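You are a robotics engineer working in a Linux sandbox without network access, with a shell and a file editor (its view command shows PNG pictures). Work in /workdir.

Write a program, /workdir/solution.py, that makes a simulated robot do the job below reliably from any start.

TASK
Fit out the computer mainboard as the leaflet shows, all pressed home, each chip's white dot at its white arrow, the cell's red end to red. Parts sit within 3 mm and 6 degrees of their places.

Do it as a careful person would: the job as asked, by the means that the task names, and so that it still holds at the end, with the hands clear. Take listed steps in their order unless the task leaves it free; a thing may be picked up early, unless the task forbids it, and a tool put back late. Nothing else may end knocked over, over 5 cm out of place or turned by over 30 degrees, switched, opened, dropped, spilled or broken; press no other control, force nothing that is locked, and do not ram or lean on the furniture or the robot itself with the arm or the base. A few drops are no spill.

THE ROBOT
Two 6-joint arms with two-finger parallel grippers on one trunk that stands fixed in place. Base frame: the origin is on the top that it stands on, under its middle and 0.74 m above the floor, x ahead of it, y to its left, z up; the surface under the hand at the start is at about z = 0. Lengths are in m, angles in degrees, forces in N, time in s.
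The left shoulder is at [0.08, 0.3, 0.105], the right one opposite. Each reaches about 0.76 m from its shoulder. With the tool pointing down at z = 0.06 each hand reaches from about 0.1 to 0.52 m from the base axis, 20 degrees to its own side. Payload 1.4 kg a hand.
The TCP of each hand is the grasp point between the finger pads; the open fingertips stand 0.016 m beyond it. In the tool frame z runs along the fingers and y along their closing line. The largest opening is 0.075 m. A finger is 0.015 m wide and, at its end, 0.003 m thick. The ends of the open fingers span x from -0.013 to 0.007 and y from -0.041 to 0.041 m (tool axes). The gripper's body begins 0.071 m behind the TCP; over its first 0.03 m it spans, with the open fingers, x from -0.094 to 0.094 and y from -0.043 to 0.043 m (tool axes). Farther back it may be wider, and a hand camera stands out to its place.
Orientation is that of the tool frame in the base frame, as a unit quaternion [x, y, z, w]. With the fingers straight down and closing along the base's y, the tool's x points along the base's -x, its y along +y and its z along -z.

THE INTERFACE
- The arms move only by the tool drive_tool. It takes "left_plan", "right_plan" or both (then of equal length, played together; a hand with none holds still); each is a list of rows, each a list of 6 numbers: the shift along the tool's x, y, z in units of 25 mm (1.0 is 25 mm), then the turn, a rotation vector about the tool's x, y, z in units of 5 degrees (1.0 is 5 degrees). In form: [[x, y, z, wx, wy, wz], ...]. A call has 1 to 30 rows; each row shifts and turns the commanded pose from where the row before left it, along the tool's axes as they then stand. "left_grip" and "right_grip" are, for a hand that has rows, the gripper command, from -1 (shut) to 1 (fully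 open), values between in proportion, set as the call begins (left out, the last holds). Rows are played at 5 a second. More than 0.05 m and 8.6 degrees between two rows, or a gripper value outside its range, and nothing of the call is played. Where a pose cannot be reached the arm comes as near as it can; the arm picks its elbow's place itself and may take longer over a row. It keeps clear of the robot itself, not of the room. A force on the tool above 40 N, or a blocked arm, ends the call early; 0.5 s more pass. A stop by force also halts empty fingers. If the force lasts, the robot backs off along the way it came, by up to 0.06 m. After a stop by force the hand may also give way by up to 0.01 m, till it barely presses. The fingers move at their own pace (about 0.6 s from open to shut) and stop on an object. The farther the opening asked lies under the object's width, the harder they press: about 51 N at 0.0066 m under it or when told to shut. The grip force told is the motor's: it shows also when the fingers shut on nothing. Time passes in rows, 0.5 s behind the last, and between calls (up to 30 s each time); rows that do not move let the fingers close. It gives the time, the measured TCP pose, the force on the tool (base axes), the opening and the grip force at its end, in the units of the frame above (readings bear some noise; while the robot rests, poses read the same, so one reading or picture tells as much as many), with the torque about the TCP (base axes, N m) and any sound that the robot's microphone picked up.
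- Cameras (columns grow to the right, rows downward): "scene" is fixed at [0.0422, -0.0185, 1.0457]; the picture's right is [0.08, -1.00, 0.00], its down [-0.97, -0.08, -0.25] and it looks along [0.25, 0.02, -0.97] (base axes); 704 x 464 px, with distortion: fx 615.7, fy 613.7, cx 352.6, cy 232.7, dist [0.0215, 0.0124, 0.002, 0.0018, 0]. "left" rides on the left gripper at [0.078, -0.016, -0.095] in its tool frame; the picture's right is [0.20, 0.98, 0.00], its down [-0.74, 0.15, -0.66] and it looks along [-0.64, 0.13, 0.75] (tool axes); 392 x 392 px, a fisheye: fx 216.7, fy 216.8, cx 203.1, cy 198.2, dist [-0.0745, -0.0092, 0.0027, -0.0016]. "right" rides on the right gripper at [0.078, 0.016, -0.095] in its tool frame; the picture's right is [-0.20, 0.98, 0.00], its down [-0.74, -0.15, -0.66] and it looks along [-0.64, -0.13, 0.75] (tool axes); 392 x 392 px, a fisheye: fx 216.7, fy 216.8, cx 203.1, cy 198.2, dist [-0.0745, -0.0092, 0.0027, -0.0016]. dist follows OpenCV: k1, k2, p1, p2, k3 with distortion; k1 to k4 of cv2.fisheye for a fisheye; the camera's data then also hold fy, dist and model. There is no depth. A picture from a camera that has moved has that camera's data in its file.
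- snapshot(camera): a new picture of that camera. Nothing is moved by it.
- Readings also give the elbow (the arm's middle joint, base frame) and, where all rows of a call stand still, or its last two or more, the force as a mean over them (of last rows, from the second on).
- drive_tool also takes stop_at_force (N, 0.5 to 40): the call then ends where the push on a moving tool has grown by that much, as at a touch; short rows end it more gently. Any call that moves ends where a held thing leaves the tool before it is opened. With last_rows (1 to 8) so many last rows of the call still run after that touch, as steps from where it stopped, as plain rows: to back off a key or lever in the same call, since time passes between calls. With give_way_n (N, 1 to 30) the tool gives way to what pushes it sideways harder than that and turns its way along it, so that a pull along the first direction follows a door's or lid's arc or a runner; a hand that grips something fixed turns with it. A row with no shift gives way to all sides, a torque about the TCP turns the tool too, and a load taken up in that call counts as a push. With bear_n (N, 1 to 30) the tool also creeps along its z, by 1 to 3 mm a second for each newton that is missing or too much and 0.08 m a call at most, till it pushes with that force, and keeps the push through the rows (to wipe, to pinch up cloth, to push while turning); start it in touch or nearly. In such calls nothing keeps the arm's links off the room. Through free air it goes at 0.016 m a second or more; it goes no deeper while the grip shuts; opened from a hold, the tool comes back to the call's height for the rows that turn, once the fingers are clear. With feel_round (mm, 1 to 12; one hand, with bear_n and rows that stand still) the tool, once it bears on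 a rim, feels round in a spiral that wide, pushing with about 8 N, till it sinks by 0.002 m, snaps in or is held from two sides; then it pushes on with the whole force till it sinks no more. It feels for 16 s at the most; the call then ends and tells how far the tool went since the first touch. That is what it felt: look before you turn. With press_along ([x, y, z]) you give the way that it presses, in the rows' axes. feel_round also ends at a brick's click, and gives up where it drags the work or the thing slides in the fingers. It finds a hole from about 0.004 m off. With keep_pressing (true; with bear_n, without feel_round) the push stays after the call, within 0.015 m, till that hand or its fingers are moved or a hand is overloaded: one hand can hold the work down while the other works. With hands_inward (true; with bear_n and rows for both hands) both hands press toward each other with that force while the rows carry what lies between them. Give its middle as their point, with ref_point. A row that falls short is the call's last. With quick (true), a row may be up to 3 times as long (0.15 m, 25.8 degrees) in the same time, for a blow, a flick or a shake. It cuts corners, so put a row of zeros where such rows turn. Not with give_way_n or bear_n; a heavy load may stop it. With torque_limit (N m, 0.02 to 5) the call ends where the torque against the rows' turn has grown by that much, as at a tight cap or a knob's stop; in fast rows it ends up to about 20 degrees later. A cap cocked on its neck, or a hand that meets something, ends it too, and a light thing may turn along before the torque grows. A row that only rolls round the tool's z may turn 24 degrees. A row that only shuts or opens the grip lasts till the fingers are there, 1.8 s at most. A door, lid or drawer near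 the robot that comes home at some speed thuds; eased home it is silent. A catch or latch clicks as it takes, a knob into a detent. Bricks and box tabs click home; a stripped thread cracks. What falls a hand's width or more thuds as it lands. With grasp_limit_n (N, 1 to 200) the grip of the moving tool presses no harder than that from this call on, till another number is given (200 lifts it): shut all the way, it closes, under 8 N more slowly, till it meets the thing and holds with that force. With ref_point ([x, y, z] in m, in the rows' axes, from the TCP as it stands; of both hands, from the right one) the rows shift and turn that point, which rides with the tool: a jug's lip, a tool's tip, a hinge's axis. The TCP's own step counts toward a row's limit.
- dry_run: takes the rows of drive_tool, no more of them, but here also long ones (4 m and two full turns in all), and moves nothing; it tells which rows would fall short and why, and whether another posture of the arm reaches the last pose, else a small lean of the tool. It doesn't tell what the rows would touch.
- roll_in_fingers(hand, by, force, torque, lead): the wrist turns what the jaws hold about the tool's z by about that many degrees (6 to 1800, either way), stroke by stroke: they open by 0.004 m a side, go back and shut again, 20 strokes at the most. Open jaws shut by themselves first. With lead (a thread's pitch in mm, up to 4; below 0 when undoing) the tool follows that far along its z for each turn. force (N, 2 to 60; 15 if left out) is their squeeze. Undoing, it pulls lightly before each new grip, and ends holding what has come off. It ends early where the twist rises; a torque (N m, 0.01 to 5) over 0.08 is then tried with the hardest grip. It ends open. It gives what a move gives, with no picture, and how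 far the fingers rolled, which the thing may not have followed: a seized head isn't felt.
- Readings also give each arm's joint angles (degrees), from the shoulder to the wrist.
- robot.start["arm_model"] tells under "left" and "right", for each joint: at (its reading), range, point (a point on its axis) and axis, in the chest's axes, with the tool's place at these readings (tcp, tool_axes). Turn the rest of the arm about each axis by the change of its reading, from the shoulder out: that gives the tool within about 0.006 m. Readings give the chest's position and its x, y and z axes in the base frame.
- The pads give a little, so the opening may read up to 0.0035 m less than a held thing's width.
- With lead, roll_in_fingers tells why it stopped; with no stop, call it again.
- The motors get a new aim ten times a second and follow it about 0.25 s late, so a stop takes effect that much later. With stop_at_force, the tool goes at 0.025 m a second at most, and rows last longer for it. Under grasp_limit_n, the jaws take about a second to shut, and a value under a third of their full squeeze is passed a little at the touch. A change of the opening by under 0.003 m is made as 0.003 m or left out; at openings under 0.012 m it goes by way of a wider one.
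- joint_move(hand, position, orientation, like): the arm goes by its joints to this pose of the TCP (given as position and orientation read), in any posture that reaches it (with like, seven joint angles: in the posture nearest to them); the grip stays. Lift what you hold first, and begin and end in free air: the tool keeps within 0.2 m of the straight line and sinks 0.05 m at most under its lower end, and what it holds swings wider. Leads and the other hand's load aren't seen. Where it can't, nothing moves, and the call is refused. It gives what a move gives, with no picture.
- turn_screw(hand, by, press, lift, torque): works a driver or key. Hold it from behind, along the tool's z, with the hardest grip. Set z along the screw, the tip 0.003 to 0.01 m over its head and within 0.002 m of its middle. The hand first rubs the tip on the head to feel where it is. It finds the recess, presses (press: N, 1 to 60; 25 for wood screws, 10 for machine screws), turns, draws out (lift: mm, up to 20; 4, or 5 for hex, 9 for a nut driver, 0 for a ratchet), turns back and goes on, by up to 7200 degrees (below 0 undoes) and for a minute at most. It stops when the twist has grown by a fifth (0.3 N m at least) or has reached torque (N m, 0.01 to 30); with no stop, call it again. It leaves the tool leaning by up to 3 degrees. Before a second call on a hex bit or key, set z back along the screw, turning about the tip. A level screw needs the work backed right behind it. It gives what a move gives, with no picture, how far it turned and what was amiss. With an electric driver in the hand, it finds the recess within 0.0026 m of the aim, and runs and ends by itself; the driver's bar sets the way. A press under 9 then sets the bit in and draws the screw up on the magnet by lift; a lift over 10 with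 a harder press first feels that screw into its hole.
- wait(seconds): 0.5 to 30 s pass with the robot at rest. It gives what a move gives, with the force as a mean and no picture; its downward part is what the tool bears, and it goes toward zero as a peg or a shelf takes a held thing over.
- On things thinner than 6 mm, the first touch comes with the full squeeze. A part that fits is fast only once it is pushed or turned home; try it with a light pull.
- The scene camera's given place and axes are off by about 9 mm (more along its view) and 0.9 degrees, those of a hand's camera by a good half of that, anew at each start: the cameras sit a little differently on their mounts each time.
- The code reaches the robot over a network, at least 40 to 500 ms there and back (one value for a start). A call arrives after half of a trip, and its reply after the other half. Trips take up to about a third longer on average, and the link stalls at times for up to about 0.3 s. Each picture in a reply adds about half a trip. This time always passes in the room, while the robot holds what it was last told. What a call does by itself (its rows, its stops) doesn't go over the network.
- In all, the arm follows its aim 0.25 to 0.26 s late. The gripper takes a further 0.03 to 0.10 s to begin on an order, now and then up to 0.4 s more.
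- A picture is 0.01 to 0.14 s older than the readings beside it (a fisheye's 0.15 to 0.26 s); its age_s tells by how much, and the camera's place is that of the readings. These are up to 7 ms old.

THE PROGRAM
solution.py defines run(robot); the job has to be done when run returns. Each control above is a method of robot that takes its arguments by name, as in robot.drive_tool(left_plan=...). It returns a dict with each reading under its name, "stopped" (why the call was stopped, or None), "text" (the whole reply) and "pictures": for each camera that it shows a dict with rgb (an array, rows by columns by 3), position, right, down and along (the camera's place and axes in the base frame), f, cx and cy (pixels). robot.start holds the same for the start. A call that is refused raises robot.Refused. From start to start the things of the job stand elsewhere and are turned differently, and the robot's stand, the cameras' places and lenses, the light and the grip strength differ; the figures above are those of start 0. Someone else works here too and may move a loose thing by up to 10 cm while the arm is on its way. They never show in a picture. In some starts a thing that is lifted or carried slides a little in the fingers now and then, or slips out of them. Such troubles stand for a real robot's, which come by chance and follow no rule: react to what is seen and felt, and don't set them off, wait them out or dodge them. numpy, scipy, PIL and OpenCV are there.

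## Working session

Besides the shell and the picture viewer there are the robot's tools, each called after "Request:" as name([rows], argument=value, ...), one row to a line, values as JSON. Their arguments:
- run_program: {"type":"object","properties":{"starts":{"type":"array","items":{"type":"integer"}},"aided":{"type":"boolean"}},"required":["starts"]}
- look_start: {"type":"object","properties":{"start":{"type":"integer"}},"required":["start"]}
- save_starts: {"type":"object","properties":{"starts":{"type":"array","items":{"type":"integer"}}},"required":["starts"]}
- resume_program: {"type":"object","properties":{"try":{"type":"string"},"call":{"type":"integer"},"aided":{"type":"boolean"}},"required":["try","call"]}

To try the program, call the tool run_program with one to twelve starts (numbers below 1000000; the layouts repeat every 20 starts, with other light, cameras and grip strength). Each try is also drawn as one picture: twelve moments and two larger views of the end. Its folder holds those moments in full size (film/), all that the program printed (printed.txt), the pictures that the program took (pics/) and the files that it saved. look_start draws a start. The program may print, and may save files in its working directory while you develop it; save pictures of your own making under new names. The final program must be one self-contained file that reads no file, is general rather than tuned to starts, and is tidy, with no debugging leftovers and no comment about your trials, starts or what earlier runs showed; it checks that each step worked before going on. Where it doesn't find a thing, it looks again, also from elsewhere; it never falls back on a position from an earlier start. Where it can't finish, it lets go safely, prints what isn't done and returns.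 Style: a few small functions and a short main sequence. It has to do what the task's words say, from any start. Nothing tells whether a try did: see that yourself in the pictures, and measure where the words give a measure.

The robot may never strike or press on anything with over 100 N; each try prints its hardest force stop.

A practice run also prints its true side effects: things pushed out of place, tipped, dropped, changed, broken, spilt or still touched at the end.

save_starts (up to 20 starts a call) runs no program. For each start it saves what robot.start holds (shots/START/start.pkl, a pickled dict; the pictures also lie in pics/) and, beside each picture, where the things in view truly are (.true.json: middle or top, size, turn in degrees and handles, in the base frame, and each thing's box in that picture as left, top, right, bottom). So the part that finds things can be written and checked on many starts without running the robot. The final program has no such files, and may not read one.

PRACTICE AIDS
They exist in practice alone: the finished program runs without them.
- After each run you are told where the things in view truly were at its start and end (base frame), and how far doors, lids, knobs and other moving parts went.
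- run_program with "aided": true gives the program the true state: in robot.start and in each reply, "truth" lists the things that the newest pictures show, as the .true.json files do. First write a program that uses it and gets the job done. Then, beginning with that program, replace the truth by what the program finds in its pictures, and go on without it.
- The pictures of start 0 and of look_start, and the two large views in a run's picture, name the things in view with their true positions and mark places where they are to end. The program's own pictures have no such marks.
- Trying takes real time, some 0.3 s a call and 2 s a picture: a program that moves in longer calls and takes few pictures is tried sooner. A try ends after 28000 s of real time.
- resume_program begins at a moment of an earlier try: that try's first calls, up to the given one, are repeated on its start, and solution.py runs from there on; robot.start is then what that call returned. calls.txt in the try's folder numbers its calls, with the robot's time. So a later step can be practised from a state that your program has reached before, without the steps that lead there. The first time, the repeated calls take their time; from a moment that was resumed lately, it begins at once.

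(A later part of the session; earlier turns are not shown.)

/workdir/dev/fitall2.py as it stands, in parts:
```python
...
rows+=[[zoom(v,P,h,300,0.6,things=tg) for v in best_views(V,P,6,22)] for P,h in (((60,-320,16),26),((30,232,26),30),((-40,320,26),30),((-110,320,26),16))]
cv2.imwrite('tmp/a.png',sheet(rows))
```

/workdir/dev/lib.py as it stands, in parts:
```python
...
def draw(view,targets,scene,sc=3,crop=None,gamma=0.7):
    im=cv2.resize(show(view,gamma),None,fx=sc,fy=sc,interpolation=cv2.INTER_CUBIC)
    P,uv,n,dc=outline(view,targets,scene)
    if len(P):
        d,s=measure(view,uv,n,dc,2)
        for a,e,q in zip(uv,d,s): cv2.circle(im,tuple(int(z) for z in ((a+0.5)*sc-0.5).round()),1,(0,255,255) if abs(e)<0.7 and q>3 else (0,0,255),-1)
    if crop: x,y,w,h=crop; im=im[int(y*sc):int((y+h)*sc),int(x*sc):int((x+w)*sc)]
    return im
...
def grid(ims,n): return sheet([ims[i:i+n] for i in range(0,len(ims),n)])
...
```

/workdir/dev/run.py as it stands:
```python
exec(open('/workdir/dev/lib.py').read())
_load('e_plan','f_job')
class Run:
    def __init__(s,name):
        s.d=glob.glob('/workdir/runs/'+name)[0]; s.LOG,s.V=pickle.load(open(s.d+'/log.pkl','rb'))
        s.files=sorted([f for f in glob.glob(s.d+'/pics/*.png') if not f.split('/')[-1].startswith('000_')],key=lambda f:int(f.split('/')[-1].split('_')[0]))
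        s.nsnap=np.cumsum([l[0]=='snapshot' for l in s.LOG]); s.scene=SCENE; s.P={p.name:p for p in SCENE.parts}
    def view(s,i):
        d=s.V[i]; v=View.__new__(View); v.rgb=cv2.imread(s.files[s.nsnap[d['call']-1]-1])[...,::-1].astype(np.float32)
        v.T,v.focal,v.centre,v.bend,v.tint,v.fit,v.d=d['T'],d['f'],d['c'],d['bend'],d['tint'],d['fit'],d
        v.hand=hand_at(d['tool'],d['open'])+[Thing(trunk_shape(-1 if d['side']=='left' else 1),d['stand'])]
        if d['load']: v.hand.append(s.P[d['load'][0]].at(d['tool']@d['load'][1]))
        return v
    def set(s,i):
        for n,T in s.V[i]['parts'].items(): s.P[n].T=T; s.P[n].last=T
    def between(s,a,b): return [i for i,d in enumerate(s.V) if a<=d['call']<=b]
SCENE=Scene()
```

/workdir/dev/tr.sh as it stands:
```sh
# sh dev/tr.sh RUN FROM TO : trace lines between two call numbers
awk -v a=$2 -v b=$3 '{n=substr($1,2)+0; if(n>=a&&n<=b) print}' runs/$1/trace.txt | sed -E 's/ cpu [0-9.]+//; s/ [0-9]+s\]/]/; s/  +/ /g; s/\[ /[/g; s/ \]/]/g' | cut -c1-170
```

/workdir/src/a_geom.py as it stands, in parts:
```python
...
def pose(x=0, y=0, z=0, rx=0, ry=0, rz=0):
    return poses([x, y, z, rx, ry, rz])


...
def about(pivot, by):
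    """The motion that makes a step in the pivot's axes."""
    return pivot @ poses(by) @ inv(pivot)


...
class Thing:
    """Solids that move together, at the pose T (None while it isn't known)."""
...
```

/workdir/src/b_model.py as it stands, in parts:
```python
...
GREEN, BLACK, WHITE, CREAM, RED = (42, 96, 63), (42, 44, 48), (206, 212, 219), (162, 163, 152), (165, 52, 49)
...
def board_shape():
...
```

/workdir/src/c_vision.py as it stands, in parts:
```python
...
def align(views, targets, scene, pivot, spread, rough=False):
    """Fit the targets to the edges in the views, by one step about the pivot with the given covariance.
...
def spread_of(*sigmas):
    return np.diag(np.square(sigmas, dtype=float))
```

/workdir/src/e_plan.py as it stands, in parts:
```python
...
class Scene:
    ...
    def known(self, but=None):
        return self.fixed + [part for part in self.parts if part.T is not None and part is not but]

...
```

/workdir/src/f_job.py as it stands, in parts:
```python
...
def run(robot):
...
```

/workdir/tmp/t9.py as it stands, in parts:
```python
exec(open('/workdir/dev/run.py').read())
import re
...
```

```bash
cd /workdir && sh dev/tr.sh 014_start22 530 700 | grep -v "look\|measured\|lying" | cut -c1-150 | head -90
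```

```text
[537] settle n=8 [0.59 -0.29 0.07 0.01 -0.51 0.05]
[539] picked o 3.0
[541] in hand [0. -0. -0. -0. -0. -0.] ['0.28/13', '0.28/14'] o 3.0
[544] settle n=2 [-0.06 0.52 -0.55 0.11 0.14 0.23]
[545] settle n=1 [-0.76 -0.91 -0.06 0. -0.36 0.14]
[547] ===== memory module 1
[553] inspect True 0.14/67 (-113.8 -0.1 25.8 yaw -2 tilt 155)
[553] TROUBLE no way to take hold of it
[553] ===== memory module 2
[561] PLAN memory module 2 right from (-80.5 -255.7 35.0 yaw -0 tilt 4) to (-22.0 -95.0 49.0 yaw -0 tilt 0) w 4 slant 4/0 yaw 90 tip -10.0
[563] recheck [-0.35 -0.06 -0. -0. -0.01 0.08] ['0.67/89', '0.69/88'] q [-0.11]
[565] recheck [0.07 -0.94 -0. 0. -0. 0.31] ['0.46/61', '0.56/75'] q [-0.11]
[566] settle n=1 [0.16 1.16 0.36 0.55 -0.15 -0.05]
[567] settle n=1 [0.56 0.02 -0.32 0.06 -0.15 -0.12]
[569] picked o 2.7
[572] in hand [-0.24 0.2 -0.02 -0.01 0.07 0.14] ['0.62/35', '0.63/34'] o 2.7
[573] settle n=1 [0.41 0.92 -0.97 0.42 0.15 -0.23]
[574] in hand [-0.04 0.03 -0.02 0. 0.07 0.02] ['0.59/32', '0.59/32'] o 2.7
[575] settle n=1 [-0.09 -0.05 0.58 -0.29 0.11 -0.01]
[576] set_on True n=2 [0.1 0.01 4.88 -0.29 0.11 -0.01]
[577] press [-0.87 0.45 1.96 -0.13 -0.05 0.23] F [-0.7 -0.8 9.6] o 2.7
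[578] TEXT heard: snap
[578] press [-1.36 1.36 -1.95 0.11 0.36 0.25] F [-1.2 -1.7 15.1] o 2.7
[579] press [-0.73 1.03 -0.75 0.11 0.2 0.16] F [-0.3 -1. 2.5] o 2.7
[582] quality memory module 2 [0.08]
[582] ===== memory module 3
[591] PLAN memory module 3 right from (-41.4 -255.7 35.0 yaw -0 tilt 4) to (-44.0 -95.0 49.0 yaw -0 tilt 0) w 4 slant 4/0 yaw 90 tip -10.0
[593] recheck [-0.51 -0.08 -0. 0. -0. 0.3] ['0.59/79', '0.68/91'] q [-0.16]
[595] recheck [-0.48 -0.96 -0. 0. -0. -0.21] ['0.52/67', '0.54/70'] q [-0.04]
[596] settle n=1 [-0.62 0.72 -0.28 0.48 0.15 -0.09]
[599] settle n=3 [0.15 -0.59 0.01 -0.1 -0.1 0.05]
[601] picked o 2.7
[604] in hand [-0.03 0. -0.01 0.03 0.03 -0.02] ['0.43/20', '0.61/27'] o 2.7
[605] settle n=1 [0.93 0.65 0.5 0.06 0.18 0.06]
[606] in hand [-0. -0. -0. 0. 0. -0.] ['0.25/12', '0.50/22'] o 2.7
[607] settle n=1 [0.08 0.01 0.34 -0.17 -0.03 0.25]
[608] set_on True n=2 [0.14 -0.04 4.94 -0.17 -0.03 0.11]
[609] press [-0.28 -0.02 3.72 0.07 -0.11 -0.01] F [1. 0.4 13.7] o 2.7
[610] press [-1.02 1.07 2.81 0.15 0.13 0.08] F [0.1 -2.1 20.3] o 2.7
[611] press [-0.28 0.4 4.22 0.07 -0.11 0.16] F [-0.2 -1.7 2.9] o 2.7
[612] in hand [-0.17 0.33 0.05 -0.04 -0.09 0.19] ['0.40/21', '0.42/23'] o 2.7
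[614] in hand [-0.2 0.14 -0.01 -0.02 -0.05 0.12] ['0.33/17', '0.48/23'] o 2.7
[616] settle n=2 [-0.37 0.66 -0.48 0.3 0.37 -0.1]
[617] in hand [-0.13 -0.2 -0.12 -0. 0.2 -0.15] ['0.53/28', '0.56/29'] o 2.7
[618] settle n=1 [-0.24 0.06 0.44 0.14 -0.06 0.04]
[619] set_on True n=2 [-0.25 0.06 5.14 0.31 -0.38 0.02]
[620] press [-0.99 0.58 3.22 0.47 -0.06 0.18] F [-0.9 -0.1 11.1] o 2.7
[621] press [-1.12 1.13 2.31 0.55 0.02 0.15] F [-2.3 -1.7 17.9] o 2.7
[622] press [-0.64 0.49 3.72 0.55 -0.14 0.04] F [-1.3 -1.1 2.8] o 2.7
[623] in hand [-0.02 0.1 -0. -0.02 0.09 0.] ['0.57/28', '0.59/32'] o 2.7
[625] in hand [-0.19 -0.07 -0.08 -0.03 0.09 -0.03] ['0.44/23', '0.52/25'] o 2.7
[627] settle n=2 [0.93 0.69 0.54 0.11 -0.1 0.15]
[628] in hand [-0.3 -0.06 -0.14 -0.02 0.08 -0.02] ['0.44/22', '0.43/21'] o 2.7
[631] settle n=3 [0.41 0.15 0.66 0.01 -0.3 0.08]
[632] set_on True n=4 [0.68 0.13 4.77 -0.07 -0.54 0.08]
[633] press [-0.85 0.51 3.36 0.09 -0.22 -0.04] F [-1.1 -1.1 11.7] o 2.7
[634] press [-1.3 1.19 2.25 0.25 -0.06 0.09] F [-1.6 -2.2 19.2] o 2.7
[635] press [-0.66 0.73 3.85 0.25 -0.22 -0.] F [-1.4 -0.9 3.7] o 2.7
[636] in hand [-0.04 0.07 -0.02 -0.01 0.1 -0.01] ['0.52/26', '0.54/27'] o 2.7
[638] in hand [-0.21 -0.02 -0.11 0. 0.1 -0.01] ['0.43/22', '0.44/22'] o 2.7
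[640] settle n=2 [-0.64 0.38 -0.88 0.19 0.06 -0.18]
[641] in hand [-0.07 0.02 -0.05 -0.03 0.02 0.03] ['0.68/38', '0.68/38'] o 2.7
[653] settle n=12 [-0.73 0.17 -0.04 -0.02 0.23 -0.11]
[654] set_on True n=13 [-0.7 0.05 4.97 -0.35 -0.27 0.01]
[655] press [-0.18 0.36 3.06 -0.19 -0.1 -0.12] F [-0.9 -0.4 13.2] o 2.7
[656] press [-0.86 1.17 1.94 -0.03 0.22 0.02] F [-2.9 -2.4 20.5] o 2.7
[657] press [-0.35 0.77 3.65 -0.03 0.06 0.06] F [-2.4 -2.8 2.9] o 2.7
[658] in hand [0.02 0.05 -0.01 -0.03 -0.01 -0.01] ['0.54/27', '0.56/28'] o 2.7
[660] in hand [-0.01 -0.05 -0.01 0.02 0.11 -0.05] ['0.54/29', '0.56/30'] o 2.7
[661] settle n=1 [0.18 0.93 -0.49 0.28 0.27 -0.]
[662] in hand [-0.08 -0. -0.03 0. 0.08 -0.01] ['0.55/29', '0.59/30'] o 2.7
[674] settle n=12 [0.77 0.47 1.53 0.13 -0.14 0.1]
[675] set_on True n=13 [0.7 0.62 7.03 0.21 -0.38 0.06]
[676] press [-0. 1.67 4.13 0.21 -0.22 0.06] F [1.2 0. 19.3] o 2.7
[677] press [-0.94 0.98 1.05 -0.03 0.18 0.07] F [-1. -0.6 24.7] o 2.7
[678] press [-1.96 0.34 -1.23 -0.27 0.59 0.07] F [-2. -0.7 31.] o 2.7
[679] press [-2.22 0.76 -1.73 -0.19 0.67 0.05] F [-2.7 -1.6 36.5] o 2.7
[680] press [0.86 0.99 5.24 0.22 -0.55 -0.2] F [0.8 0.6 7.4] o 2.7
[681] in hand [0.03 0.04 0. 0.02 0.01 -0.03] ['0.44/23', '0.42/22'] o 2.7
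[683] in hand [-0.02 0.1 -0. 0. -0.04 0.03] ['0.55/28', '0.55/28'] o 2.7
[683] settle n=0 [0.04 0.93 1.11 0.41 0.05 -0.1]
[684] in hand [-0.01 -0. -0.03 0. 0. -0.03] ['0.53/27', '0.53/27'] o 2.7
[687] settle n=3 [0.04 0.56 0.86 0.42 0.05 -0.27]
[688] set_on True n=4 [0.11 0.08 5.7 0.09 -0.11 -0.01]
[689] press [-0.58 -0.84 2.78 0.33 -0.19 0.15] F [0.4 1. 12.1] o 2.7
[690] TEXT heard: snap
[690] press [-0.89 0.31 -1.12 0.17 0.29 0.31] F [-0.4 -0.2 18.9] o 2.7
[691] press [-0.76 0.15 0.37 0.42 0.22 0.38] F [-0.5 -1.7 2.6] o 2.7
[694] quality memory module 3 [0.1]
[694] ===== memory module 4
```

```bash
cd /workdir && cat > tmp/t11.py <<'E'
exec(open('dev/run.py').read())
R=Run(sys.argv[1]); ims=[]
for i in map(int,sys.argv[2:]):
    v=R.view(i); R.set(i)
    load=v.hand[-1] if v.d['load'] else None
    if load is not None:
        v.hand=v.hand[:-1]; tg=[load]
    else: tg=[]
    im=draw(v,tg+SCENE.fixed[:1],SCENE.known()+tg+v.hand,sc=2.5,crop=(60,60,290,260))
    cv2.putText(im,'%d call %d'%(i,v.d['call']),(4,16),0,.6,(0,255,255),1); ims.append(im)
cv2.imwrite('tmp/a.png',grid(ims,2))
E
python tmp/t11.py 014_start22 82 83 84 85; sed -n '/def memory_shape/,/^def /p' src/b_model.py; grep -n "MEMORY_SLOTS" -A6 src/b_model.py | head -40
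```

```text
def memory_shape():
    """Origin in the middle of the top edge, the chips toward -x."""
    return [box(0.6, 44.7, (-21, 0), GREEN)] + [box((-3.1, -0.6), around(y, 9), (-12.3, -2.2), BLACK) for y in (-27, 0, 27)]


def cell_shape():
14:MEMORY_SLOTS = (0, -22, -44, -66)
15-
16-
17-def around(middle, half):
18-    return middle - half, middle + half
19-
20-
--
35:    solids += [box(around(x, 3.7), around(-95, 47.8), (z, z + 6), WHITE, 3) for x in MEMORY_SLOTS]
36-    solids += [disc(73, y, (z, z + 12), 3.8, VAGUE, 0) for y in (142, -1, -41)]
37-    for s in (-1, 1):
38-        solids += [box((s * 85.5, s * 88.7), 156.9, (MAT_TOP, z + 6.3), CREAM, 4),
39-                   box(88.7, (s * 153.6, s * 156.9), (MAT_TOP, z + 6.3), CREAM, 4),
40-                   box(around(-50, 6), around(-23 + s * 12.5, 2.9), (z, z + 6.9), METAL),
41-                   box(around(52.1, 7.1), around(-68.1 + s * 14.5, 1.2), (z, z + 12.5), BLACK if s > 0 else RED)]
```

View /workdir/tmp/a.png

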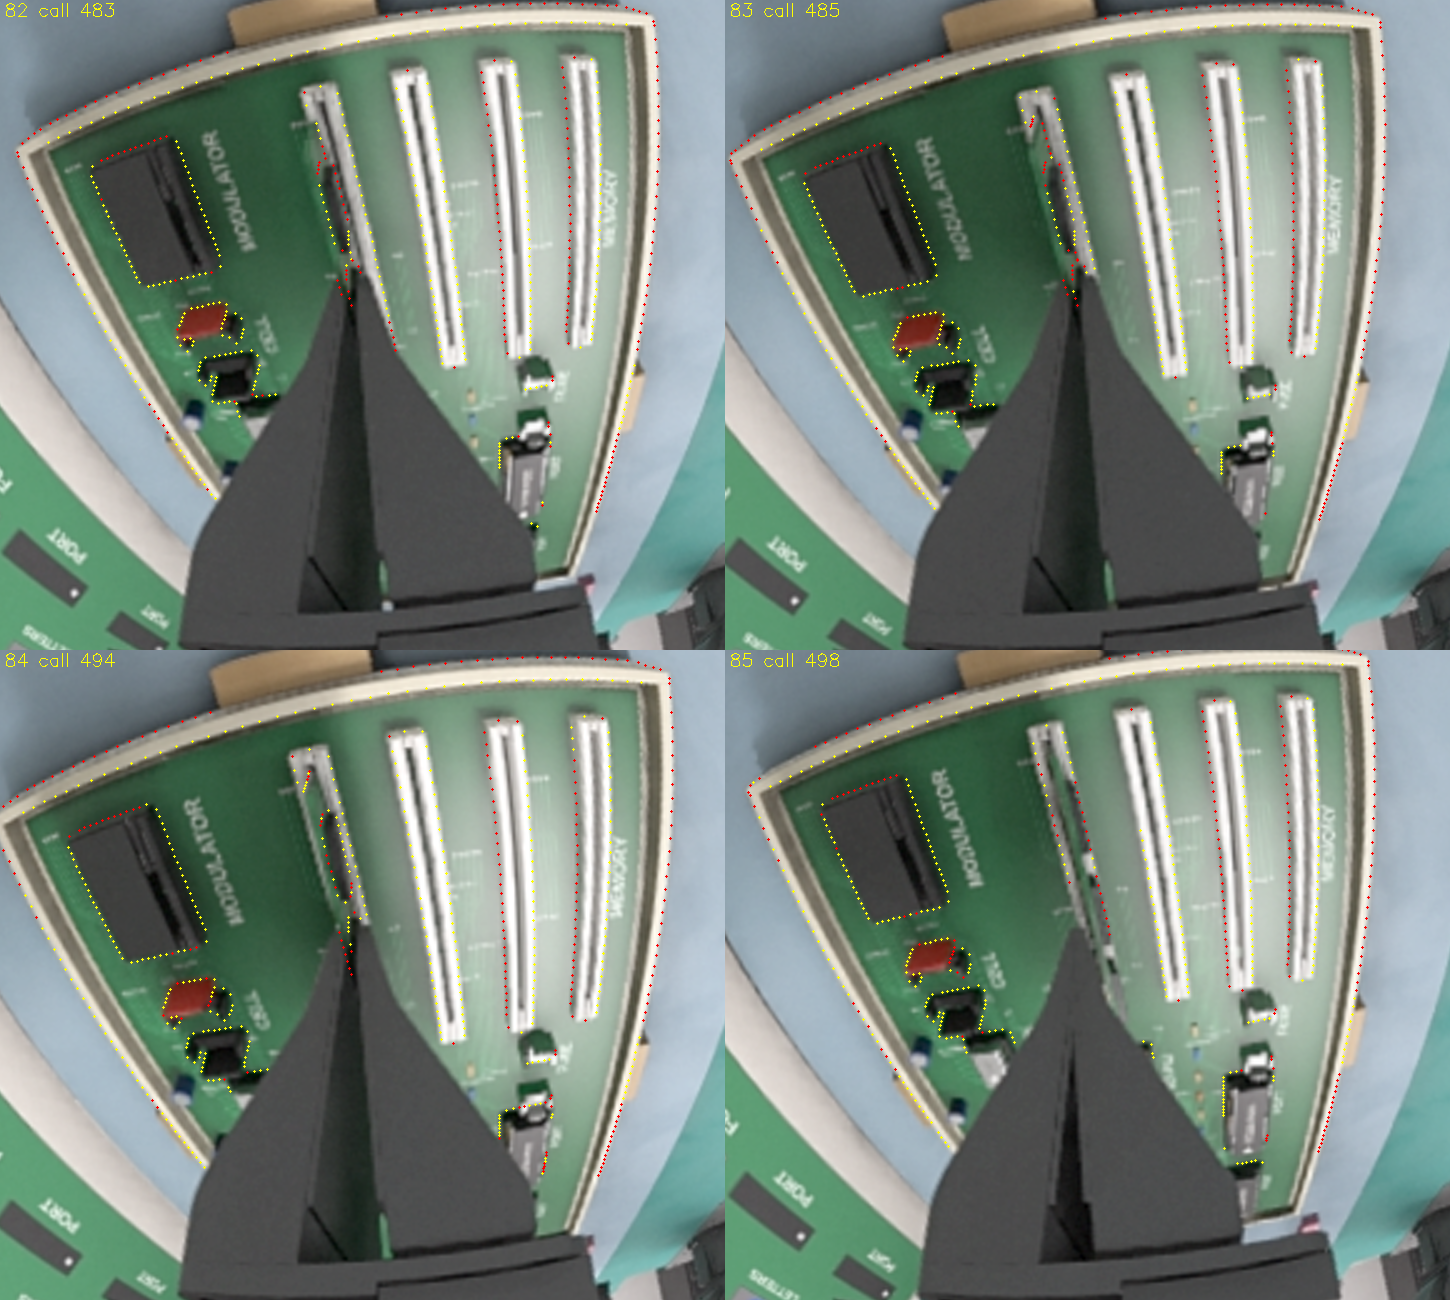

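```bash
cd /workdir && sed -n 1,75p src/b_model.py; python - <<'E'
import pickle,glob,numpy as np
for d in sorted(glob.glob('runs/01[34]_*')):
    LOG,V=pickle.load(open(d+'/log.pkl','rb'))
    seq=[]
    for i,(n,kw,r) in enumerate(LOG):
        for t in r.get('truth') or []:
            if 'board' in t.get('name','') :
                p=tuple(np.round(np.array(t.get('middle') or t.get('top'))*1000,1).tolist())+(t.get('turn'),)
                if not seq or seq[-1][1]!=p: seq.append((i+1,p))
    print(d[5:],seq[:6],len(seq))
E
```

```text
# ---------------------------------------------------------------- what the things look like

GREEN, BLACK, WHITE, CREAM, RED = (42, 96, 63), (42, 44, 48), (206, 212, 219), (162, 163, 152), (165, 52, 49)
MAT, TABLE, WOOD, PINK, HAND = (120, 148, 175), (29, 102, 100), (155, 130, 95), (205, 141, 171), (55, 59, 62)
PURPLE, GREY, GOLD, BLUE, VAGUE = (98, 73, 128), (107, 110, 122), (165, 135, 55), (54, 90, 184), (np.nan,) * 3
YELLOW, GAPS, CAPS = (210, 183, 62), (84, 88, 92), (140, 143, 145)
MAT_TOP, BOARD_TOP = 14.0, 27.6

# name: socket's x and y, half length, half width, colour, mark in the middle
CHIPS = {'processor': (48, 108, 25.9, 6.8, PURPLE, GOLD), 'video chip': (48, 30, 25.9, 6.8, WHITE, GOLD),
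         'clock crystal': (48, -30, 9.2, 5.1, METAL, None), 'system chip': (0, 116, 18.3, 6.8, GREY, RED),
         'letters chip': (0, 56, 18.3, 6.8, GREY, BLUE), 'sound chip': (0, -4, 18.3, 6.8, BLACK, None),
         'right port chip': (-48, 30, 25.9, 6.8, BLACK, None), 'left port chip': (-48, 108, 25.9, 6.8, BLACK, None)}
MEMORY_SLOTS = (0, -22, -44, -66)


def around(middle, half):
    return middle - half, middle + half


def cradle(x, y, foot, inner, outer, half, floor, top, colour):
    """A U-shaped rest across y."""
    return [box(around(x, inner), around(y, half), (foot, floor), colour)] + [
        box((x + s * inner, x + s * outer), around(y, half), (foot, top), colour) for s in (-1, 1)]


def board_shape():
    z = BOARD_TOP
    solids = [box(85.5, 153.6, (15, z - 1.7), CREAM, 0), box(84.5, 153, (z - 1.6, z), GREEN, 0),
              box((40.9, 67.5), (-140.5, -98.1), (z, z + 5), BLACK)]
    for x, y, length, width, _, _ in CHIPS.values():
        solids.append(box(around(x, width + 3.7), around(y, length + 1.7), (z, z + 4.2), BLACK, 2.5))
        solids.append(Solid([(x + a, y + length + b, h) for a, b in ((0, 2.9), (5.6, 7.5), (-5.6, 7.5))
                             for h in (z, z + 0.02)], WHITE))
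    solids += [box(around(x, 3.7), around(-95, 47.8), (z, z + 6), WHITE, 3) for x in MEMORY_SLOTS]
    solids += [disc(73, y, (z, z + 12), 3.8, VAGUE, 0) for y in (142, -1, -41)]
    for s in (-1, 1):
        solids += [box((s * 85.5, s * 88.7), 156.9, (MAT_TOP, z + 6.3), CREAM, 4),
                   box(88.7, (s * 153.6, s * 156.9), (MAT_TOP, z + 6.3), CREAM, 4),
                   box(around(-50, 6), around(-23 + s * 12.5, 2.9), (z, z + 6.9), METAL),
                   box(around(52.1, 7.1), around(-68.1 + s * 14.5, 1.2), (z, z + 12.5), BLACK if s > 0 else RED)]
        solids += cradle(52.1, -68.1 + s * 8, z, 7.4, 10, 2.6, z + 3.3, z + 8.5, BLACK)
    return solids


def bench_shape():
    """The table and the mat with its fixed blocks, racks and rests."""
    z = MAT_TOP
    solids = [box(900, 900, (-9, 0), TABLE, 0), box(149.1, 369.6, (z - 0.05, z), MAT, 4),
              box(149.09, 369.59, (0, z - 0.05), WOOD, 4),
              box((53.2, 66.7), (-336.4, -305), (z, 21.1), PINK), box((45.2, 53.2), (-336.4, -329.2), (z, 21.1), PINK)]
    for s in (-1, 1):
        solids += [box((s * 89.5, s * 100.5), 17.9, (z, 25.3), WOOD, 3), box(17.9, (s * 157.5, s * 168.5), (z, 25.3), WOOD, 3)]
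        solids += cradle(114.7, -235.5 + s * 9.3, z, 7.3, 9.5, 2, 19.7, 26.2, WOOD)
        solids += cradle(118.3, -320.9 + s * 12.6, z, 3.3, 6.2, 2.6, 23.8, 25.8, WOOD)
        solids += [box((x + k, x + 5.2 * k), around(-255.7 + s * 28.4, 5.8), (z, 18.7), WOOD)
                   for x in (-1, -40.1, -79.2, -118.2) for k in (-1, 1)]
    for y, lengths in ((232.3, (21.6, 14, 21.6, 14)), (320.3, (4.8, 21.6, 14, 21.6))):
        solids += [box(around(x, 6.2 if length > 5 else 4.5), around(y, length), (z, 24.2), PINK)
                   for x, length in zip((-110, -40, 30, 100), lengths)]
    return solids


def room_shape():
    """The leaflet's stand, the wall, and what lies beyond the table."""
    return [Solid([(x, y, z) for x, z in ((158, 0), (336, 270), (345, 0)) for y in (-232, 232)], VAGUE, 0),
            box(900, (-600, -521), (0, 900), VAGUE, 0), box((300, 900), 900, (0, 1), VAGUE, 0)]


def chip_shape(length, width, colour, mark):
    """Origin in the middle of the top, the dot toward +y."""
    solids = [box(width, length, (-4.5, 0), colour, 1.5), disc(0, length - 4.9, (0, 0.03), 1.7, WHITE, 1)]
    solids += [box((s * (width - 0.3), s * (width + 1.1)), length - 0.8, (-8, -2), VAGUE, 0) for s in (-1, 1)]
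    if mark:
        solids.append(box(5.5, 8.1, (0, 0.05), mark, 1) if mark == GOLD else disc(0, 0, (0, 0.05), 4.3, mark, 1))Traceback (most recent call last):
  File "<stdin>", line 8, in <module>
TypeError: unsupported operand type(s) for *: 'NoneType' and 'int'
```

```bash
cd /workdir && sh dev/tr.sh 014_start22 135 175 | cut -c1-200 | head -60; sh dev/tr.sh 014_start25 150 175 | cut -c1-200 | head -40
```

```text
[136] settle n=3 [-0.4 -0.11 -0.73 0.04 -0.19 -0.11]
[137] set_on True n=4 [0.46 -0.93 3.72 -0.24 -0.23 -0.04]
[138] press [-0.46 1.05 -0.61 0.43 0.09 -0.11] F [-2.9 2.2 6.2] o 10.5
[139] press [-1.01 3. -3.42 1.03 0.19 -0.] F [0.8 -1.3 16.2] o 10.5
[140] press [-2.33 4.81 -7.08 1.77 0.79 0.03] F [-2.5 1.4 22.] o 10.5
[141] TEXT stopped in row 9 (left hand): the arm was blocked (hand on something outside); the commanded pose is now the measured one
[141] press [-0.22 -1. 1.2 -0.22 -0.1 -0.1] F [-3. 2.6 26.8] o 10.5
[144] look 28 l [-59. 186. 69.] corr [1.2 1.4 0.5 -0. -0.2 0.] fit 0.67 
[144] in hand [0. -0. 0. -0. -0. 0.] ['0.19/5', '0.44/11'] o 10.5
[149] settle n=4 [-2. 1.12 -0.94 0.27 0.56 -0.02]
[153] settle n=4 [-1.94 1.13 -0.52 0.18 0.5 -0.02]
[155] TROUBLE the left arm was stopped (stopped in row 9 (left hand): the arm was blocked (hand on something outside); the commanded pose is now the measured one)
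[155] ===== clock crystal
[157] look 29 l [-57. 179. 85.] corr [0.6 0.9 0.7 -0.2 -0.2 -0.2] fit 0.68 
[159] look 30 l [-49. 184. 82.] corr [-0.2 -0.9 -0.3 -0.2 -0. -0.2] fit 0.72 
[161] look 31 l [-47. 196. 81.] corr [-0.5 0.2 0.1 -0.1 0.1 0.] fit 0.72 
[161] lying clock crystal (-55.9 185.0 18.7 yaw -51 tilt 171) q 0.46
[161] measured q 0.35 0.85/66 (-56.2 185.4 18.1 yaw 129 tilt 0)
[161] measured q 0.44 0.35/7 (-55.4 185.5 18.7 yaw -51 tilt 171)
[161] measured q 0.26 0.46/30 (-55.6 185.3 18.9 yaw -51 tilt 9)
[161] inspect True 0.46/30 (-56.2 185.4 18.1 yaw 129 tilt 0)
[161] PLAN clock crystal right from (-56.2 185.4 22.0 yaw 129 tilt 0) to (48.0 -30.0 37.0 yaw -0 tilt 0) w 18 slant 8/8 yaw -0 tip -3.8
[164] look 32 r [-54. 183. 70.] corr [-0.2 -0.7 -0.5 -0.2 0.1 0.] fit 0.72 
[164] recheck [0.33 -0.11 -0. -0. -0. 0.04] ['0.84/32', '0.84/32'] q [0.4]
[166] look 33 r [-55. 181. 43.] corr [-0.6 -0. -0.5 -0.1 -0. 0.1] fit 0.68 
[166] recheck [-0.49 0.42 0. -0. -0. -0.04] ['0.48/16', '0.50/17'] q [0.32]
[169] settle n=3 [-0.15 0.16 0.69 0.23 -0.13 -0.]
[174] settle n=5 [0.4 0.54 -0.2 0.09 -0.19 0.12]
[150] set_on True n=12 [0.03 -0.44 3.26 0.14 -0.2 -0.24]
[151] press [-0.5 0.27 -1.98 0.39 0.06 -0.22] F [1.7 -2.4 9.2] o 10.7
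[152] press [-1.84 1.54 -5.65 0.88 0.51 -0.32] F [0.4 -0.9 16.7] o 10.7
[153] press [-3.21 3.15 -9.67 1.34 0.76 -0.23] F [0.5 -1. 23.6] o 10.7
[154] TEXT stopped in row 9 (left hand): the arm was blocked (hand on something outside); the commanded pose is now the measured one
[154] press [-0.83 -1.52 -1.13 0.15 0.1 -0.16] F [-4. 2.3 26.] o 10.7
[157] look 27 l [-60. 186. 68.] corr [0.4 1.9 1. 0. -0.3 -0.2] fit 0.69 
[157] in hand [0.07 -0.06 0.07 0. 0.04 -0.01] ['0.41/12', '0.39/12'] o 10.7
[161] settle n=3 [-0.32 -0.15 0.02 0.01 -0.27 -0.09]
[163] settle n=2 [-0.88 -0.77 0.24 -0.11 0.08 -0.16]
[165] TROUBLE the left arm was stopped (stopped in row 9 (left hand): the arm was blocked (hand on something outside); the commanded pose is now the measured one)
[165] ===== clock crystal
[167] look 28 l [-55. 177. 84.] corr [1. 1.2 0.3 -0.1 -0.2 0.1] fit 0.72 
[169] look 29 l [-46. 180. 81.] corr [0.4 -1.3 -0.2 -0.2 -0. -0.3] fit 0.74 
[171] look 30 l [-45. 192. 79.] corr [-0.6 -0.3 -0.2 -0.2 0.1 0.] fit 0.77 
[171] lying clock crystal (-55.2 183.1 18.9 yaw -49 tilt 171) q 0.53
[171] measured q 0.39 0.79/78 (-55.0 183.9 18.1 yaw 129 tilt 1)
[171] measured q 0.50 0.40/8 (-55.1 183.6 18.8 yaw -50 tilt 171)
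[171] measured q 0.30 0.46/30 (-54.4 183.6 19.1 yaw -49 tilt 9)
[171] inspect True 0.46/30 (-55.0 183.9 18.1 yaw 129 tilt 1)
[171] PLAN clock crystal right from (-55.1 183.9 22.1 yaw 129 tilt 1) to (48.0 -30.0 37.0 yaw -0 tilt 0) w 18 slant 8/8 yaw -0 tip -3.8
[174] look 31 r [-54. 180. 72.] corr [0.6 -1. -0.6 -0.3 -0. 0.] fit 0.71 
[174] recheck [0.22 -0.05 -0. -0. 0. -0.16] ['1.00/38', '0.95/36'] q [0.49]
```

```bash
cd /workdir && python - <<'E'
import pickle,glob,numpy as np
LOG,V=pickle.load(open('runs/014_start22/log.pkl','rb'))
for n,kw,r in LOG:
    if r.get('truth'): 
        for t in r['truth'][:40]: print({k:v for k,v in t.items() if k!='box'})
        break
E
sh dev/tr.sh 014_start22 118 137 | cut -c1-200; ls runs/014_start22/*.txt; cat runs/014_start22/printed.txt | cut -c1-200 | head -40
```

```text
{'name': 'processor chip', 'centre': [0.393, 0.158, 0.024], 'size': [0.052, 0.016, 0.008], 'yaw': -90.0, 'tilt': 0, 'foot_top_z': [0.02, 0.028]}
{'name': 'video chip', 'centre': [0.323, 0.246, 0.024], 'size': [0.052, 0.016, 0.008], 'yaw': -90.0, 'tilt': 0, 'foot_top_z': [0.02, 0.028]}
{'name': 'clock crystal', 'centre': [0.253, 0.246, 0.024], 'size': [0.019, 0.012, 0.008], 'yaw': -90.0, 'tilt': 0, 'foot_top_z': [0.02, 0.028]}
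{'name': 'red-spot program chip', 'centre': [0.323, 0.158, 0.024], 'size': [0.037, 0.016, 0.008], 'yaw': -90.0, 'tilt': 0, 'foot_top_z': [0.02, 0.028]}
{'name': 'blue-spot program chip', 'centre': [0.393, 0.246, 0.024], 'size': [0.037, 0.016, 0.008], 'yaw': -90.0, 'tilt': 0, 'foot_top_z': [0.02, 0.028]}
{'name': 'sound chip', 'centre': [0.463, 0.158, 0.024], 'size': [0.037, 0.016, 0.008], 'yaw': -90.0, 'tilt': 0, 'foot_top_z': [0.02, 0.028]}
{'name': 'port chip', 'centre': [0.463, 0.246, 0.024], 'size': [0.052, 0.016, 0.008], 'yaw': -90.0, 'tilt': 0, 'foot_top_z': [0.02, 0.028]}
{'name': 'port chip', 'centre': [0.253, 0.158, 0.024], 'size': [0.052, 0.016, 0.008], 'yaw': 90.0, 'tilt': 0, 'foot_top_z': [0.02, 0.028]}
{'name': 'clock cell', 'centre': [0.477, -0.309, 0.027], 'size': [0.025, 0.014, 0.014], 'yaw': -90.0, 'tilt': 6, 'foot_top_z': [0.019, 0.035]}
{'name': 'ceramic fuse', 'centre': [0.482, -0.394, 0.026], 'size': [0.032, 0.006, 0.006], 'yaw': -90.0, 'tilt': 11, 'foot_top_z': [0.022, 0.03]}
{'name': 'modulator can', 'centre': [0.291, -0.436, 0.023], 'size': [0.044, 0.036, 0.024], 'yaw': -39.0, 'tilt': 13, 'foot_top_z': [0.007, 0.039]}
{'name': 'memory module', 'centre': [0.243, -0.329, 0.024], 'size': [0.089, 0.004, 0.021], 'yaw': -90.0, 'tilt': 3, 'foot_top_z': [0.014, 0.035]}
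{'name': 'memory module', 'centre': [0.282, -0.329, 0.024], 'size': [0.089, 0.004, 0.021], 'yaw': -90.0, 'tilt': 3, 'foot_top_z': [0.014, 0.035]}
{'name': 'memory module', 'centre': [0.321, -0.329, 0.024], 'size': [0.089, 0.004, 0.021], 'yaw': -90.0, 'tilt': 3, 'foot_top_z': [0.014, 0.035]}
{'name': 'memory module', 'centre': [0.36, -0.329, 0.024], 'size': [0.089, 0.004, 0.021], 'yaw': -90.0, 'tilt': 3, 'foot_top_z': [0.014, 0.035]}
{'name': 'heat sink', 'centre': [0.395, -0.457, 0.016], 'size': [0.057, 0.019, 0.018], 'yaw': -93.0, 'tilt': 15, 'foot_top_z': [0.0, 0.032]}
[119] look 25 l [-108. 329. 59.] corr [0.1 -0.3 -0.1 0. -0.1 0.] fit 0.60 
[119] dot clock crystal 20.1
[119] recheck [-0.04 -0.17 0. -0. -0. 0.] ['0.67/16', '0.67/16'] q [0.4]
[120] settle n=1 [0.42 0.37 0.54 -0.08 -0.34 -0.1]
[126] settle n=6 [-0.19 -0.63 -0.18 -0.06 -0. -0.23]
[128] picked o 10.7
[131] look 26 l [47. -22. 61.] corr [0.3 0.1 -0.6 0.2 0.2 0.3] fit 0.78 
[131] in hand [-0.41 -0.01 -0.22 -0. -0.01 -0.] ['0.88/14', '0.65/17'] o 10.5
[132] settle n=1 [-0.39 0.17 0.79 0.15 0.15 0.14]
[133] look 27 l [47. -22. 59.] corr [-0.3 -0.2 0.4 0. 0. -0.1] fit 0.76 
[133] in hand [0.04 -0.02 0.04 0. 0.22 -0.] ['0.90/19', '0.65/17'] o 10.5
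[136] settle n=3 [-0.4 -0.11 -0.73 0.04 -0.19 -0.11]
[137] set_on True n=4 [0.46 -0.93 3.72 -0.24 -0.23 -0.04]
runs/014_start22/calls.txt
runs/014_start22/printed.txt
runs/014_start22/trace.txt
clock crystal: the left arm was stopped (stopped in row 9 (left hand): the arm was blocked (hand on something outside); the commanded pose is now the measured one) [155]
clock crystal top press 191
right port chip top press 351
right port chip top press 362
right port chip: it does not snap in [374]
left port chip: it lies otherwise than it seemed [413]
left port chip top press 447
memory module 1 top press 496
memory module 1 top press 506
memory module 1: the right arm was stopped (stopped in row 4 (right hand): the force on the tool passed its limit at 40 N (the readings are from after the stop); the commanded pose is now the measured
memory module 1: no way to take hold of it [553]
fuse: it does not go into its socket [1009]
memory module 1: no way to take hold of it [1137]
Not fitted: memory module 1
calls 1138 looks 181 time 1560 cpu 69 dry 41
```

```bash
cd /workdir && cat src/c_vision.py; python - <<'E'
import pickle,glob,numpy as np
LOG,V=pickle.load(open('runs/014_start22/log.pkl','rb'))
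names=set()
for n,kw,r in LOG:
    for t in r.get('truth') or []: names.add(t['name'])
print(names)
E
```

```text
# ---------------------------------------------------------------- pictures

HUES = np.array([[0.333, 0.707, -0.408], [0.333, 0, 0.816], [0.333, -0.707, -0.408]])


class View:
    """A hand camera's picture, taken from the pose T past the hand's own parts."""

    def __init__(self, picture, T=None, hand=()):
        self.rgb, self.T, self.hand, self.fit = picture['rgb'].astype(np.float32), T, hand, 0
        self.focal, self.centre = np.array([picture['f'], picture['fy']]), np.array([picture['cx'], picture['cy']])
        self.bend, self.tint = np.r_[picture['dist'][3::-1], 1], np.zeros(3)

    def pixels(self, local):
        """Where points, given in the camera's axes, show in the picture."""
        off_axis = np.hypot(local[..., 0], local[..., 1]) + 1e-9
        angle = np.minimum(np.arctan2(off_axis, local[..., 2]), 1.4)
        return local[..., :2] * (angle * np.polyval(self.bend, angle ** 2) / off_axis)[..., None] * self.focal + self.centre

    def project(self, points):
        return self.pixels(carry(inv(self.T), points))

    def rays(self, pixels):
        flat = (pixels - self.centre) / self.focal
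        radius, angles = norm(flat, axis=-1, keepdims=True) + 1e-9, np.linspace(0, 1.4, 500)
        angle = np.interp(radius, angles * np.polyval(self.bend, angles ** 2), angles)
        return np.concatenate([flat * np.sin(angle) / radius, np.cos(angle)], -1) @ self.T[:3, :3].T

    def shows(self, pixels):
        return ((norm((pixels - self.centre) / self.focal, axis=-1) < 0.93)
                & (pixels > 6).all(-1) & (pixels < np.array(self.rgb.shape[1::-1]) - 7).all(-1))


def sample(image, pixels, how=cv2.INTER_LINEAR):
    return cv2.remap(image, pixels.astype(np.float32), None, how)


def repainted(part, view):
    """A shiny part with its bare metal in the colours that it mirrors in the view."""
    points, owners, solids = carry(part.T, part.looks.points), part.looks.owners, [copy(solid) for solid in part.solids]
    rays = points - view.T[:3, 3]
    distances = norm(rays, axis=1)
    shown = cast([part] + view.hand, view.T[:3, 3], rays / distances[:, None])[0] > distances - 0.3
    seen = (sample(view.rgb, view.project(points)[None])[0] + 12) / np.exp(view.tint @ inv(HUES)) - 12
    up = part.looks.normals @ part.T[2, :3] > 0.6
    for k, solid in enumerate(solids):
        for name, on in ('colour', up), ('side_colour', ~up):
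            if solid.mirror and np.sum(on & shown & (owners == k)) > 4:
                setattr(solid, name, tuple(np.median(seen[on & shown & (owners == k)], 0).tolist()))
    return Thing(solids, part.T)


def outline(view, targets, scene):
    """The targets' edge points that should show in the view: places, pixels, normals and colour steps."""
    as_seen = {target: repainted(target, view) for target in targets if target.shiny}
    targets, scene = ([as_seen.get(thing, thing) for thing in things] for things in (targets, scene))
    points = np.vstack([carry(t.T, t.samples[:, :3]) for t in targets])
    along = np.vstack([t.samples[:, 3:] @ t.T[:3, :3].T for t in targets])
    own = np.vstack([t.colours for t in targets])
    pixels = view.project(points)
    tangent = view.project(points + 0.1 * along) - pixels
    keep = view.shows(pixels) & (norm(tangent, axis=1) > 0.04)
    points, own, pixels, tangent = points[keep], own[keep], pixels[keep], tangent[keep]
    normal = tangent[:, ::-1] * [-1, 1] / norm(tangent, axis=1, keepdims=True)
    beside = pixels[:, None] + normal[:, None] * np.array([-1.6, -0.25, 0.25, 1.6])[:, None]
    depth, colour = cast(scene + view.hand, view.T[:3, 3], view.rays(beside).reshape(-1, 3))
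    depth, colour = depth.reshape(-1, 4) - norm(points - view.T[:3, 3], axis=1)[:, None], colour.reshape(-1, 4, 3)
    change = colour[:, 2] - colour[:, 1]
    contrast = norm(change, axis=1)
    mine = ((colour[:, 1:3] == own[:, None]).all(2) & (abs(depth[:, 1:3]) < 3)).any(1) & (depth[:, 1:3].min(1) > -3)
    keep = mine & (contrast > 35) & (norm(colour[:, [0, 3]] - colour[:, [1, 2]], axis=2).max(1) < 0.3 * contrast)
    return points[keep], pixels[keep], normal[keep], change[keep]


def agreement(gradient, change, penalty):
    """How much of a colour gradient goes the way of the expected colour step."""
    along = (gradient * change).sum(-1) / norm(change, axis=-1)
    return along - penalty * np.sqrt(np.maximum((gradient ** 2).sum(-1) - along ** 2, 0))


def measure(view, pixels, normal, change, reach):
    """How far along its normal each edge really lies, and how clearly it shows."""
    offsets = np.arange(-reach - 2.5, reach + 2.6, 0.5)
    line = pixels[:, None] + normal[:, None] * offsets[:, None]
    profile = np.mean([sample(view.rgb, line + k * normal[:, None, ::-1] * [1, -1], cv2.INTER_CUBIC) for k in (-1, 0, 1)], 0)
    taps = np.arange(-4, 5)[None] * 0.5
    kernel = taps * np.exp(-taps ** 2)
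    kernel /= (kernel * taps).sum()
    offsets, change = offsets[4:-4], change[:, None]
    clear = agreement(cv2.filter2D(profile, -1, kernel)[:, 4:-4], change, 0.7)
    steep = agreement(cv2.filter2D(np.maximum(profile / 255, 0) ** 2.2, -1, kernel)[:, 4:-4], change, 0)
    peak = (steep[:, 1:-1] >= steep[:, :-2]) & (steep[:, 1:-1] > steep[:, 2:])
    worth = np.minimum(clear, 0.15 * norm(change, axis=2) + 0.2 * clear) * np.exp(-0.5 * (offsets / reach) ** 2)
    worth = np.where(peak, worth[:, 1:-1], -1)
    i, j = np.arange(len(worth)), worth.argmax(1) + 1
    a, b, c = steep[i, j - 1], steep[i, j], steep[i, j + 1]
    return offsets[j] + 0.25 * (a - c) / np.minimum(a - 2 * b + c, -1e-9), np.where(worth.max(1) > 0, clear[i, j], 0)


def evolve(score, trials, spread, rounds):
    """The best of the trial steps after some rounds of crossing and shaking the best ones."""
    rng = np.random.default_rng(0)
    for k in range(rounds):
        best = trials[np.argsort(-score(trials, k))[:40]]
        a, b, c = (best[rng.integers(0, n, 700)] for n in (10, 40, 40))
        trials = np.vstack([best, a + 0.5 * (b - c) + rng.multivariate_normal(np.zeros(6), spread, 700) * 0.1 * 0.8 ** k])
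    return best[0]


def rough_step(views, targets, scene, pivot, spread):
    """The step about the pivot, within the spread, that lays the targets' outline on the pictures' edges."""
    rng = np.random.default_rng(0)
    outlines = [outline(view, targets, scene) for view in views]
    blurs = (5, 4, 3, 2.5, 2, 1.5, 1.2)

    def score(trials, k):
        total = -0.02 * (trials @ inv(spread) * trials).sum(1)
        for view, (points, _, normal, change) in zip(views, outlines):
            i = rng.permutation(len(points))[:300]
            if len(i):
                pixels = view.pixels(carry(inv(view.T) @ pivot @ poses(trials) @ inv(pivot), points[i]))
                soft = cv2.GaussianBlur(view.rgb, (0, 0), blurs[k])
                gradient = (sample(soft, pixels + normal[i]) - sample(soft, pixels - normal[i])) * blurs[k] / 2
                total += np.clip(agreement(gradient, change[i], 0.5), 0, 12).mean(1)
        return total

    return evolve(score, rng.multivariate_normal(np.zeros(6), spread, 3000), spread, len(blurs))


def align(views, targets, scene, pivot, spread, rough=False):
    """Fit the targets to the edges in the views, by one step about the pivot with the given covariance.

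    Gives the step, its remaining covariance, and the share and number of the edge points that then fit.
    """
    before = [t.T for t in targets]
    total = rough_step(views, targets, scene, pivot, spread) if rough else np.zeros(6)
    left, fits = spread, np.zeros(0, bool)
    for reach in (4, 3, 2, 2):
        moved = pivot @ poses(total)
        for target, T in zip(targets, before):
            target.T = moved @ inv(pivot) @ T
        rows = []
        for view in views:
            points, pixels, normal, change = outline(view, targets, scene)
            if len(points):
                shifted = view.project(carry(pivot @ poses(total + 0.01 * np.eye(6)) @ inv(moved), points))
                rows.append(np.c_[((shifted - pixels) * normal).sum(2).T / 0.01,
                                  np.transpose(measure(view, pixels, normal, change, reach))])
        if not rows:
            break
        slopes, off, clear = np.vstack(rows)[:, :6], *np.vstack(rows)[:, 6:].T
        more = np.zeros(6)
        for width in reach * np.array([1, 0.5, 0.3, 0.2]):
            weight = np.clip(clear / 12, 0, 1) ** 2 / (1 + ((off - slopes @ more) / width) ** 2) ** 2
            left = inv(slopes.T @ (slopes * weight[:, None]) + inv(spread))
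            more = left @ (slopes.T @ (weight * off) - inv(spread) @ total)
        total, fits = total + more, (abs(off - slopes @ more) < 0.7) & (clear > 3)
    for target, T in zip(targets, before):
        target.T = T
    return total, left, fits.sum() / max(len(fits), 1), fits.sum()


def refit(view, thing, scene, pivot, usual, wide):
    """A thing's pose in a view, within the usual spread unless one within the wide spread fits far better; and the fit."""
    near, far = (align([view], [thing], scene + [thing], pivot, spread, spread is wide) for spread in (usual, wide))
    off, _, fit, _ = far if far[3] > 1.25 * near[3] + 6 and far[2] > 0.55 else near
    return about(pivot, off) @ thing.T, fit


def spread_of(*sigmas):
    return np.diag(np.square(sigmas, dtype=float))


{'sound chip', 'port chip', 'memory module', 'computer mainboard', 'patch lead', 'clock crystal', 'video chip', 'heat sink', 'monitor plug', 'red-spot program chip', 'ceramic fuse', 'modulator can', 'clock cell', 'blue-spot program chip', 'mainboard project board', 'processor chip'}
```

```bash
cd /workdir && python - <<'E'
import pickle,glob,numpy as np
for d in sorted(glob.glob('runs/01[34]_*')):
    LOG,V=pickle.load(open(d+'/log.pkl','rb'))
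    for nm in ('computer mainboard','mainboard project board'):
        seq=[]
        for i,(n,kw,r) in enumerate(LOG):
            for t in r.get('truth') or []:
                if t['name']==nm:
                    p=tuple(int(round(a*1000)) for a in t['centre'])+(t.get('yaw'),)
                    if not seq or seq[-1][1]!=p: seq.append((i+1,p))
        print(d[5:],nm[:8],seq[:5],len(seq))
E
cat > tmp/t12.py <<'E'
exec(open('dev/run.py').read())
B=board_shape()
tray=[s for s in B if s.colour==CREAM]; pcb=[s for s in B if s.colour!=CREAM]
for name in sys.argv[1:]:
    R=Run(name); out=[]
    for i,d in enumerate(R.V):
        if abs(d['tool'][0,3])<80 and abs(d['tool'][1,3])<140 and d['tool'][2,3]<110 and i%3==0:
            v=R.view(i); R.set(i)
            a,b,c=Thing(pcb,pose()),Thing(tray,pose()),SCENE.fixed[1]
            sc=[a,b]+SCENE.known()[1:]
            off=align([v],[a],sc,d['tool'],spread_of(1,1,1,.3,.3,.3))[0]
            v.T=inv(about(d['tool'],off))@v.T
            o1,_,f1,n1=align([v],[b],sc,pose(),spread_of(2,2,.01,.001,.001,.5))
            o2,_,f2,n2=align([v],[c],sc,pose(),spread_of(2,2,.01,.001,.001,.5))
            out.append([d['call'],*o1[[0,1,5]],*o2[[0,1,5]]])
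    out=np.array(out)
    print(name)
    for ch in np.array_split(out,5): print('  ',np.median(ch,0), ch.std(0)[1:])
E
python tmp/t12.py 014_start22 014_start25 014_start20 014_start21
```

```text
013_start10 computer [(15, (363, 76, 27, -90.0))] 1
013_start10 mainboar [(15, (363, 76, 13, -90.0))] 1
013_start11 computer [] 0
013_start11 mainboar [] 0
013_start15 computer [(15, (363, 26, 27, -90.0))] 1
013_start15 mainboar [(19, (363, 26, 13, -90.0))] 1
013_start16 computer [(25, (363, 26, 27, -90.0))] 1
013_start16 mainboar [(25, (363, 26, 13, -90.0))] 1
013_start17 computer [] 0
013_start17 mainboar [] 0
013_start19 computer [(19, (363, 26, 27, -90.0))] 1
013_start19 mainboar [] 0
013_start6 computer [] 0
013_start6 mainboar [] 0
013_start8 computer [] 0
013_start8 mainboar [] 0
014_start20 computer [(19, (363, 26, 27, -90.0))] 1
014_start20 mainboar [] 0
014_start21 computer [(15, (313, 76, 27, -90.0))] 1
014_start21 mainboar [] 0
014_start22 computer [(15, (363, -74, 27, -90.0)), (602, (362, -73, 27, -90.0))] 2
014_start22 mainboar [(99, (363, -74, 13, -90.0))] 1
014_start23 computer [(27, (363, 26, 27, -90.0))] 1
014_start23 mainboar [(27, (363, 26, 13, -90.0))] 1
014_start24 computer [(15, (363, 26, 27, -90.0))] 1
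014_start24 mainboar [(27, (363, 26, 13, -90.0))] 1
014_start25 computer [(13, (363, -74, 27, -90.0))] 1
014_start25 mainboar [(97, (363, -74, 13, -90.0))] 1
014_start27 computer [] 0
014_start27 mainboar [] 0
014_start29 computer [(15, (363, 26, 27, -90.0))] 1
014_start29 mainboar [(27, (363, 26, 13, -90.0))] 1
014_start32 computer [] 0
014_start32 mainboar [] 0
014_start33 computer [(15, (313, -74, 27, -90.0))] 1
014_start33 mainboar [(15, (313, -74, 13, -90.0))] 1
014_start34 computer [] 0
014_start34 mainboar [] 0
014_start38 computer [(13, (363, 26, 27, -90.0))] 1
014_start38 mainboar [(15, (363, 26, 13, -90.0))] 1
014_start22
   [161.    -0.17  -0.14  -0.     0.34   0.13   0.1 ] [0.19 0.42 0.08 0.44 0.28 0.14]
   [413.5   -0.01   0.08  -0.01   0.28  -0.16  -0.02] [0.26 0.3  0.07 0.23 0.16 0.05]
   [623.     0.06   0.43  -0.     0.11   0.13   0.03] [0.06 0.06 0.01 0.04 0.25 0.02]
   [850.    -0.04   0.     0.01  -0.38   0.28  -0.06] [0.05 0.18 0.04 0.24 0.63 0.04]
   [1042.     -0.08    0.      0.01   -0.27    0.21   -0.08] [0.13 0.36 0.03 0.3  0.64 0.06]
014_start25
   [62.   -0.21  0.09  0.01  0.1  -0.04  0.03] [0.26 0.26 0.07 0.34 0.32 0.03]
   [276.    -0.08  -0.03   0.03   0.32   0.36   0.07] [0.1  0.05 0.01 0.18 0.39 0.03]
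   [346.5    0.04  -0.06   0.05  -0.13  -0.05   0.08] [0.21 0.22 0.01 0.25 0.06 0.04]
   [468.5    0.07   0.4    0.01   0.06   0.5    0.  ] [0.1  0.03 0.02 0.07 0.74 0.04]
   [584.    -0.16   0.    -0.    -0.1   -0.68  -0.03] [0.1  0.24 0.04 0.3  0.48 0.05]
014_start20
   [83.5  -0.13  0.12 -0.04  0.03  0.03  0.17] [0.06 0.37 0.09 0.14 0.34 0.16]
   [236.    -0.14   0.01   0.02   0.06   0.1    0.02] [0.09 0.09 0.03 0.28 0.37 0.1 ]
   [366.5   -0.04   0.44   0.     0.02  -0.32   0.05] [0.07 0.16 0.02 0.06 0.43 0.04]
   [502.    -0.36  -0.01   0.02  -0.14  -0.09   0.05] [0.13 0.18 0.04 0.26 0.6  0.03]
   [687.    -0.42   0.11  -0.22   0.15   0.09   0.09] [0.08 0.6  0.12 0.12 0.18 0.03]
014_start21
   [79.5  -0.13 -0.04  0.    0.04 -0.01  0.2 ] [0.06 0.33 0.03 0.25 0.06 0.14]
   [218.5   -0.07  -0.08   0.03   0.35   0.32   0.08] [0.13 0.06 0.03 0.26 0.31 0.07]
   [331.    -0.12   0.08   0.02  -0.02   0.53   0.03] [0.11 0.17 0.06 0.1  0.78 0.07]
   [460.5   -0.14   0.16  -0.02  -0.22   0.28   0.04] [0.07 0.2  0.04 0.15 0.23 0.04]
   [557.    -0.23   0.01   0.    -0.07  -0.76  -0.06] [0.19 0.02 0.03 0.04 0.37 0.09]
```

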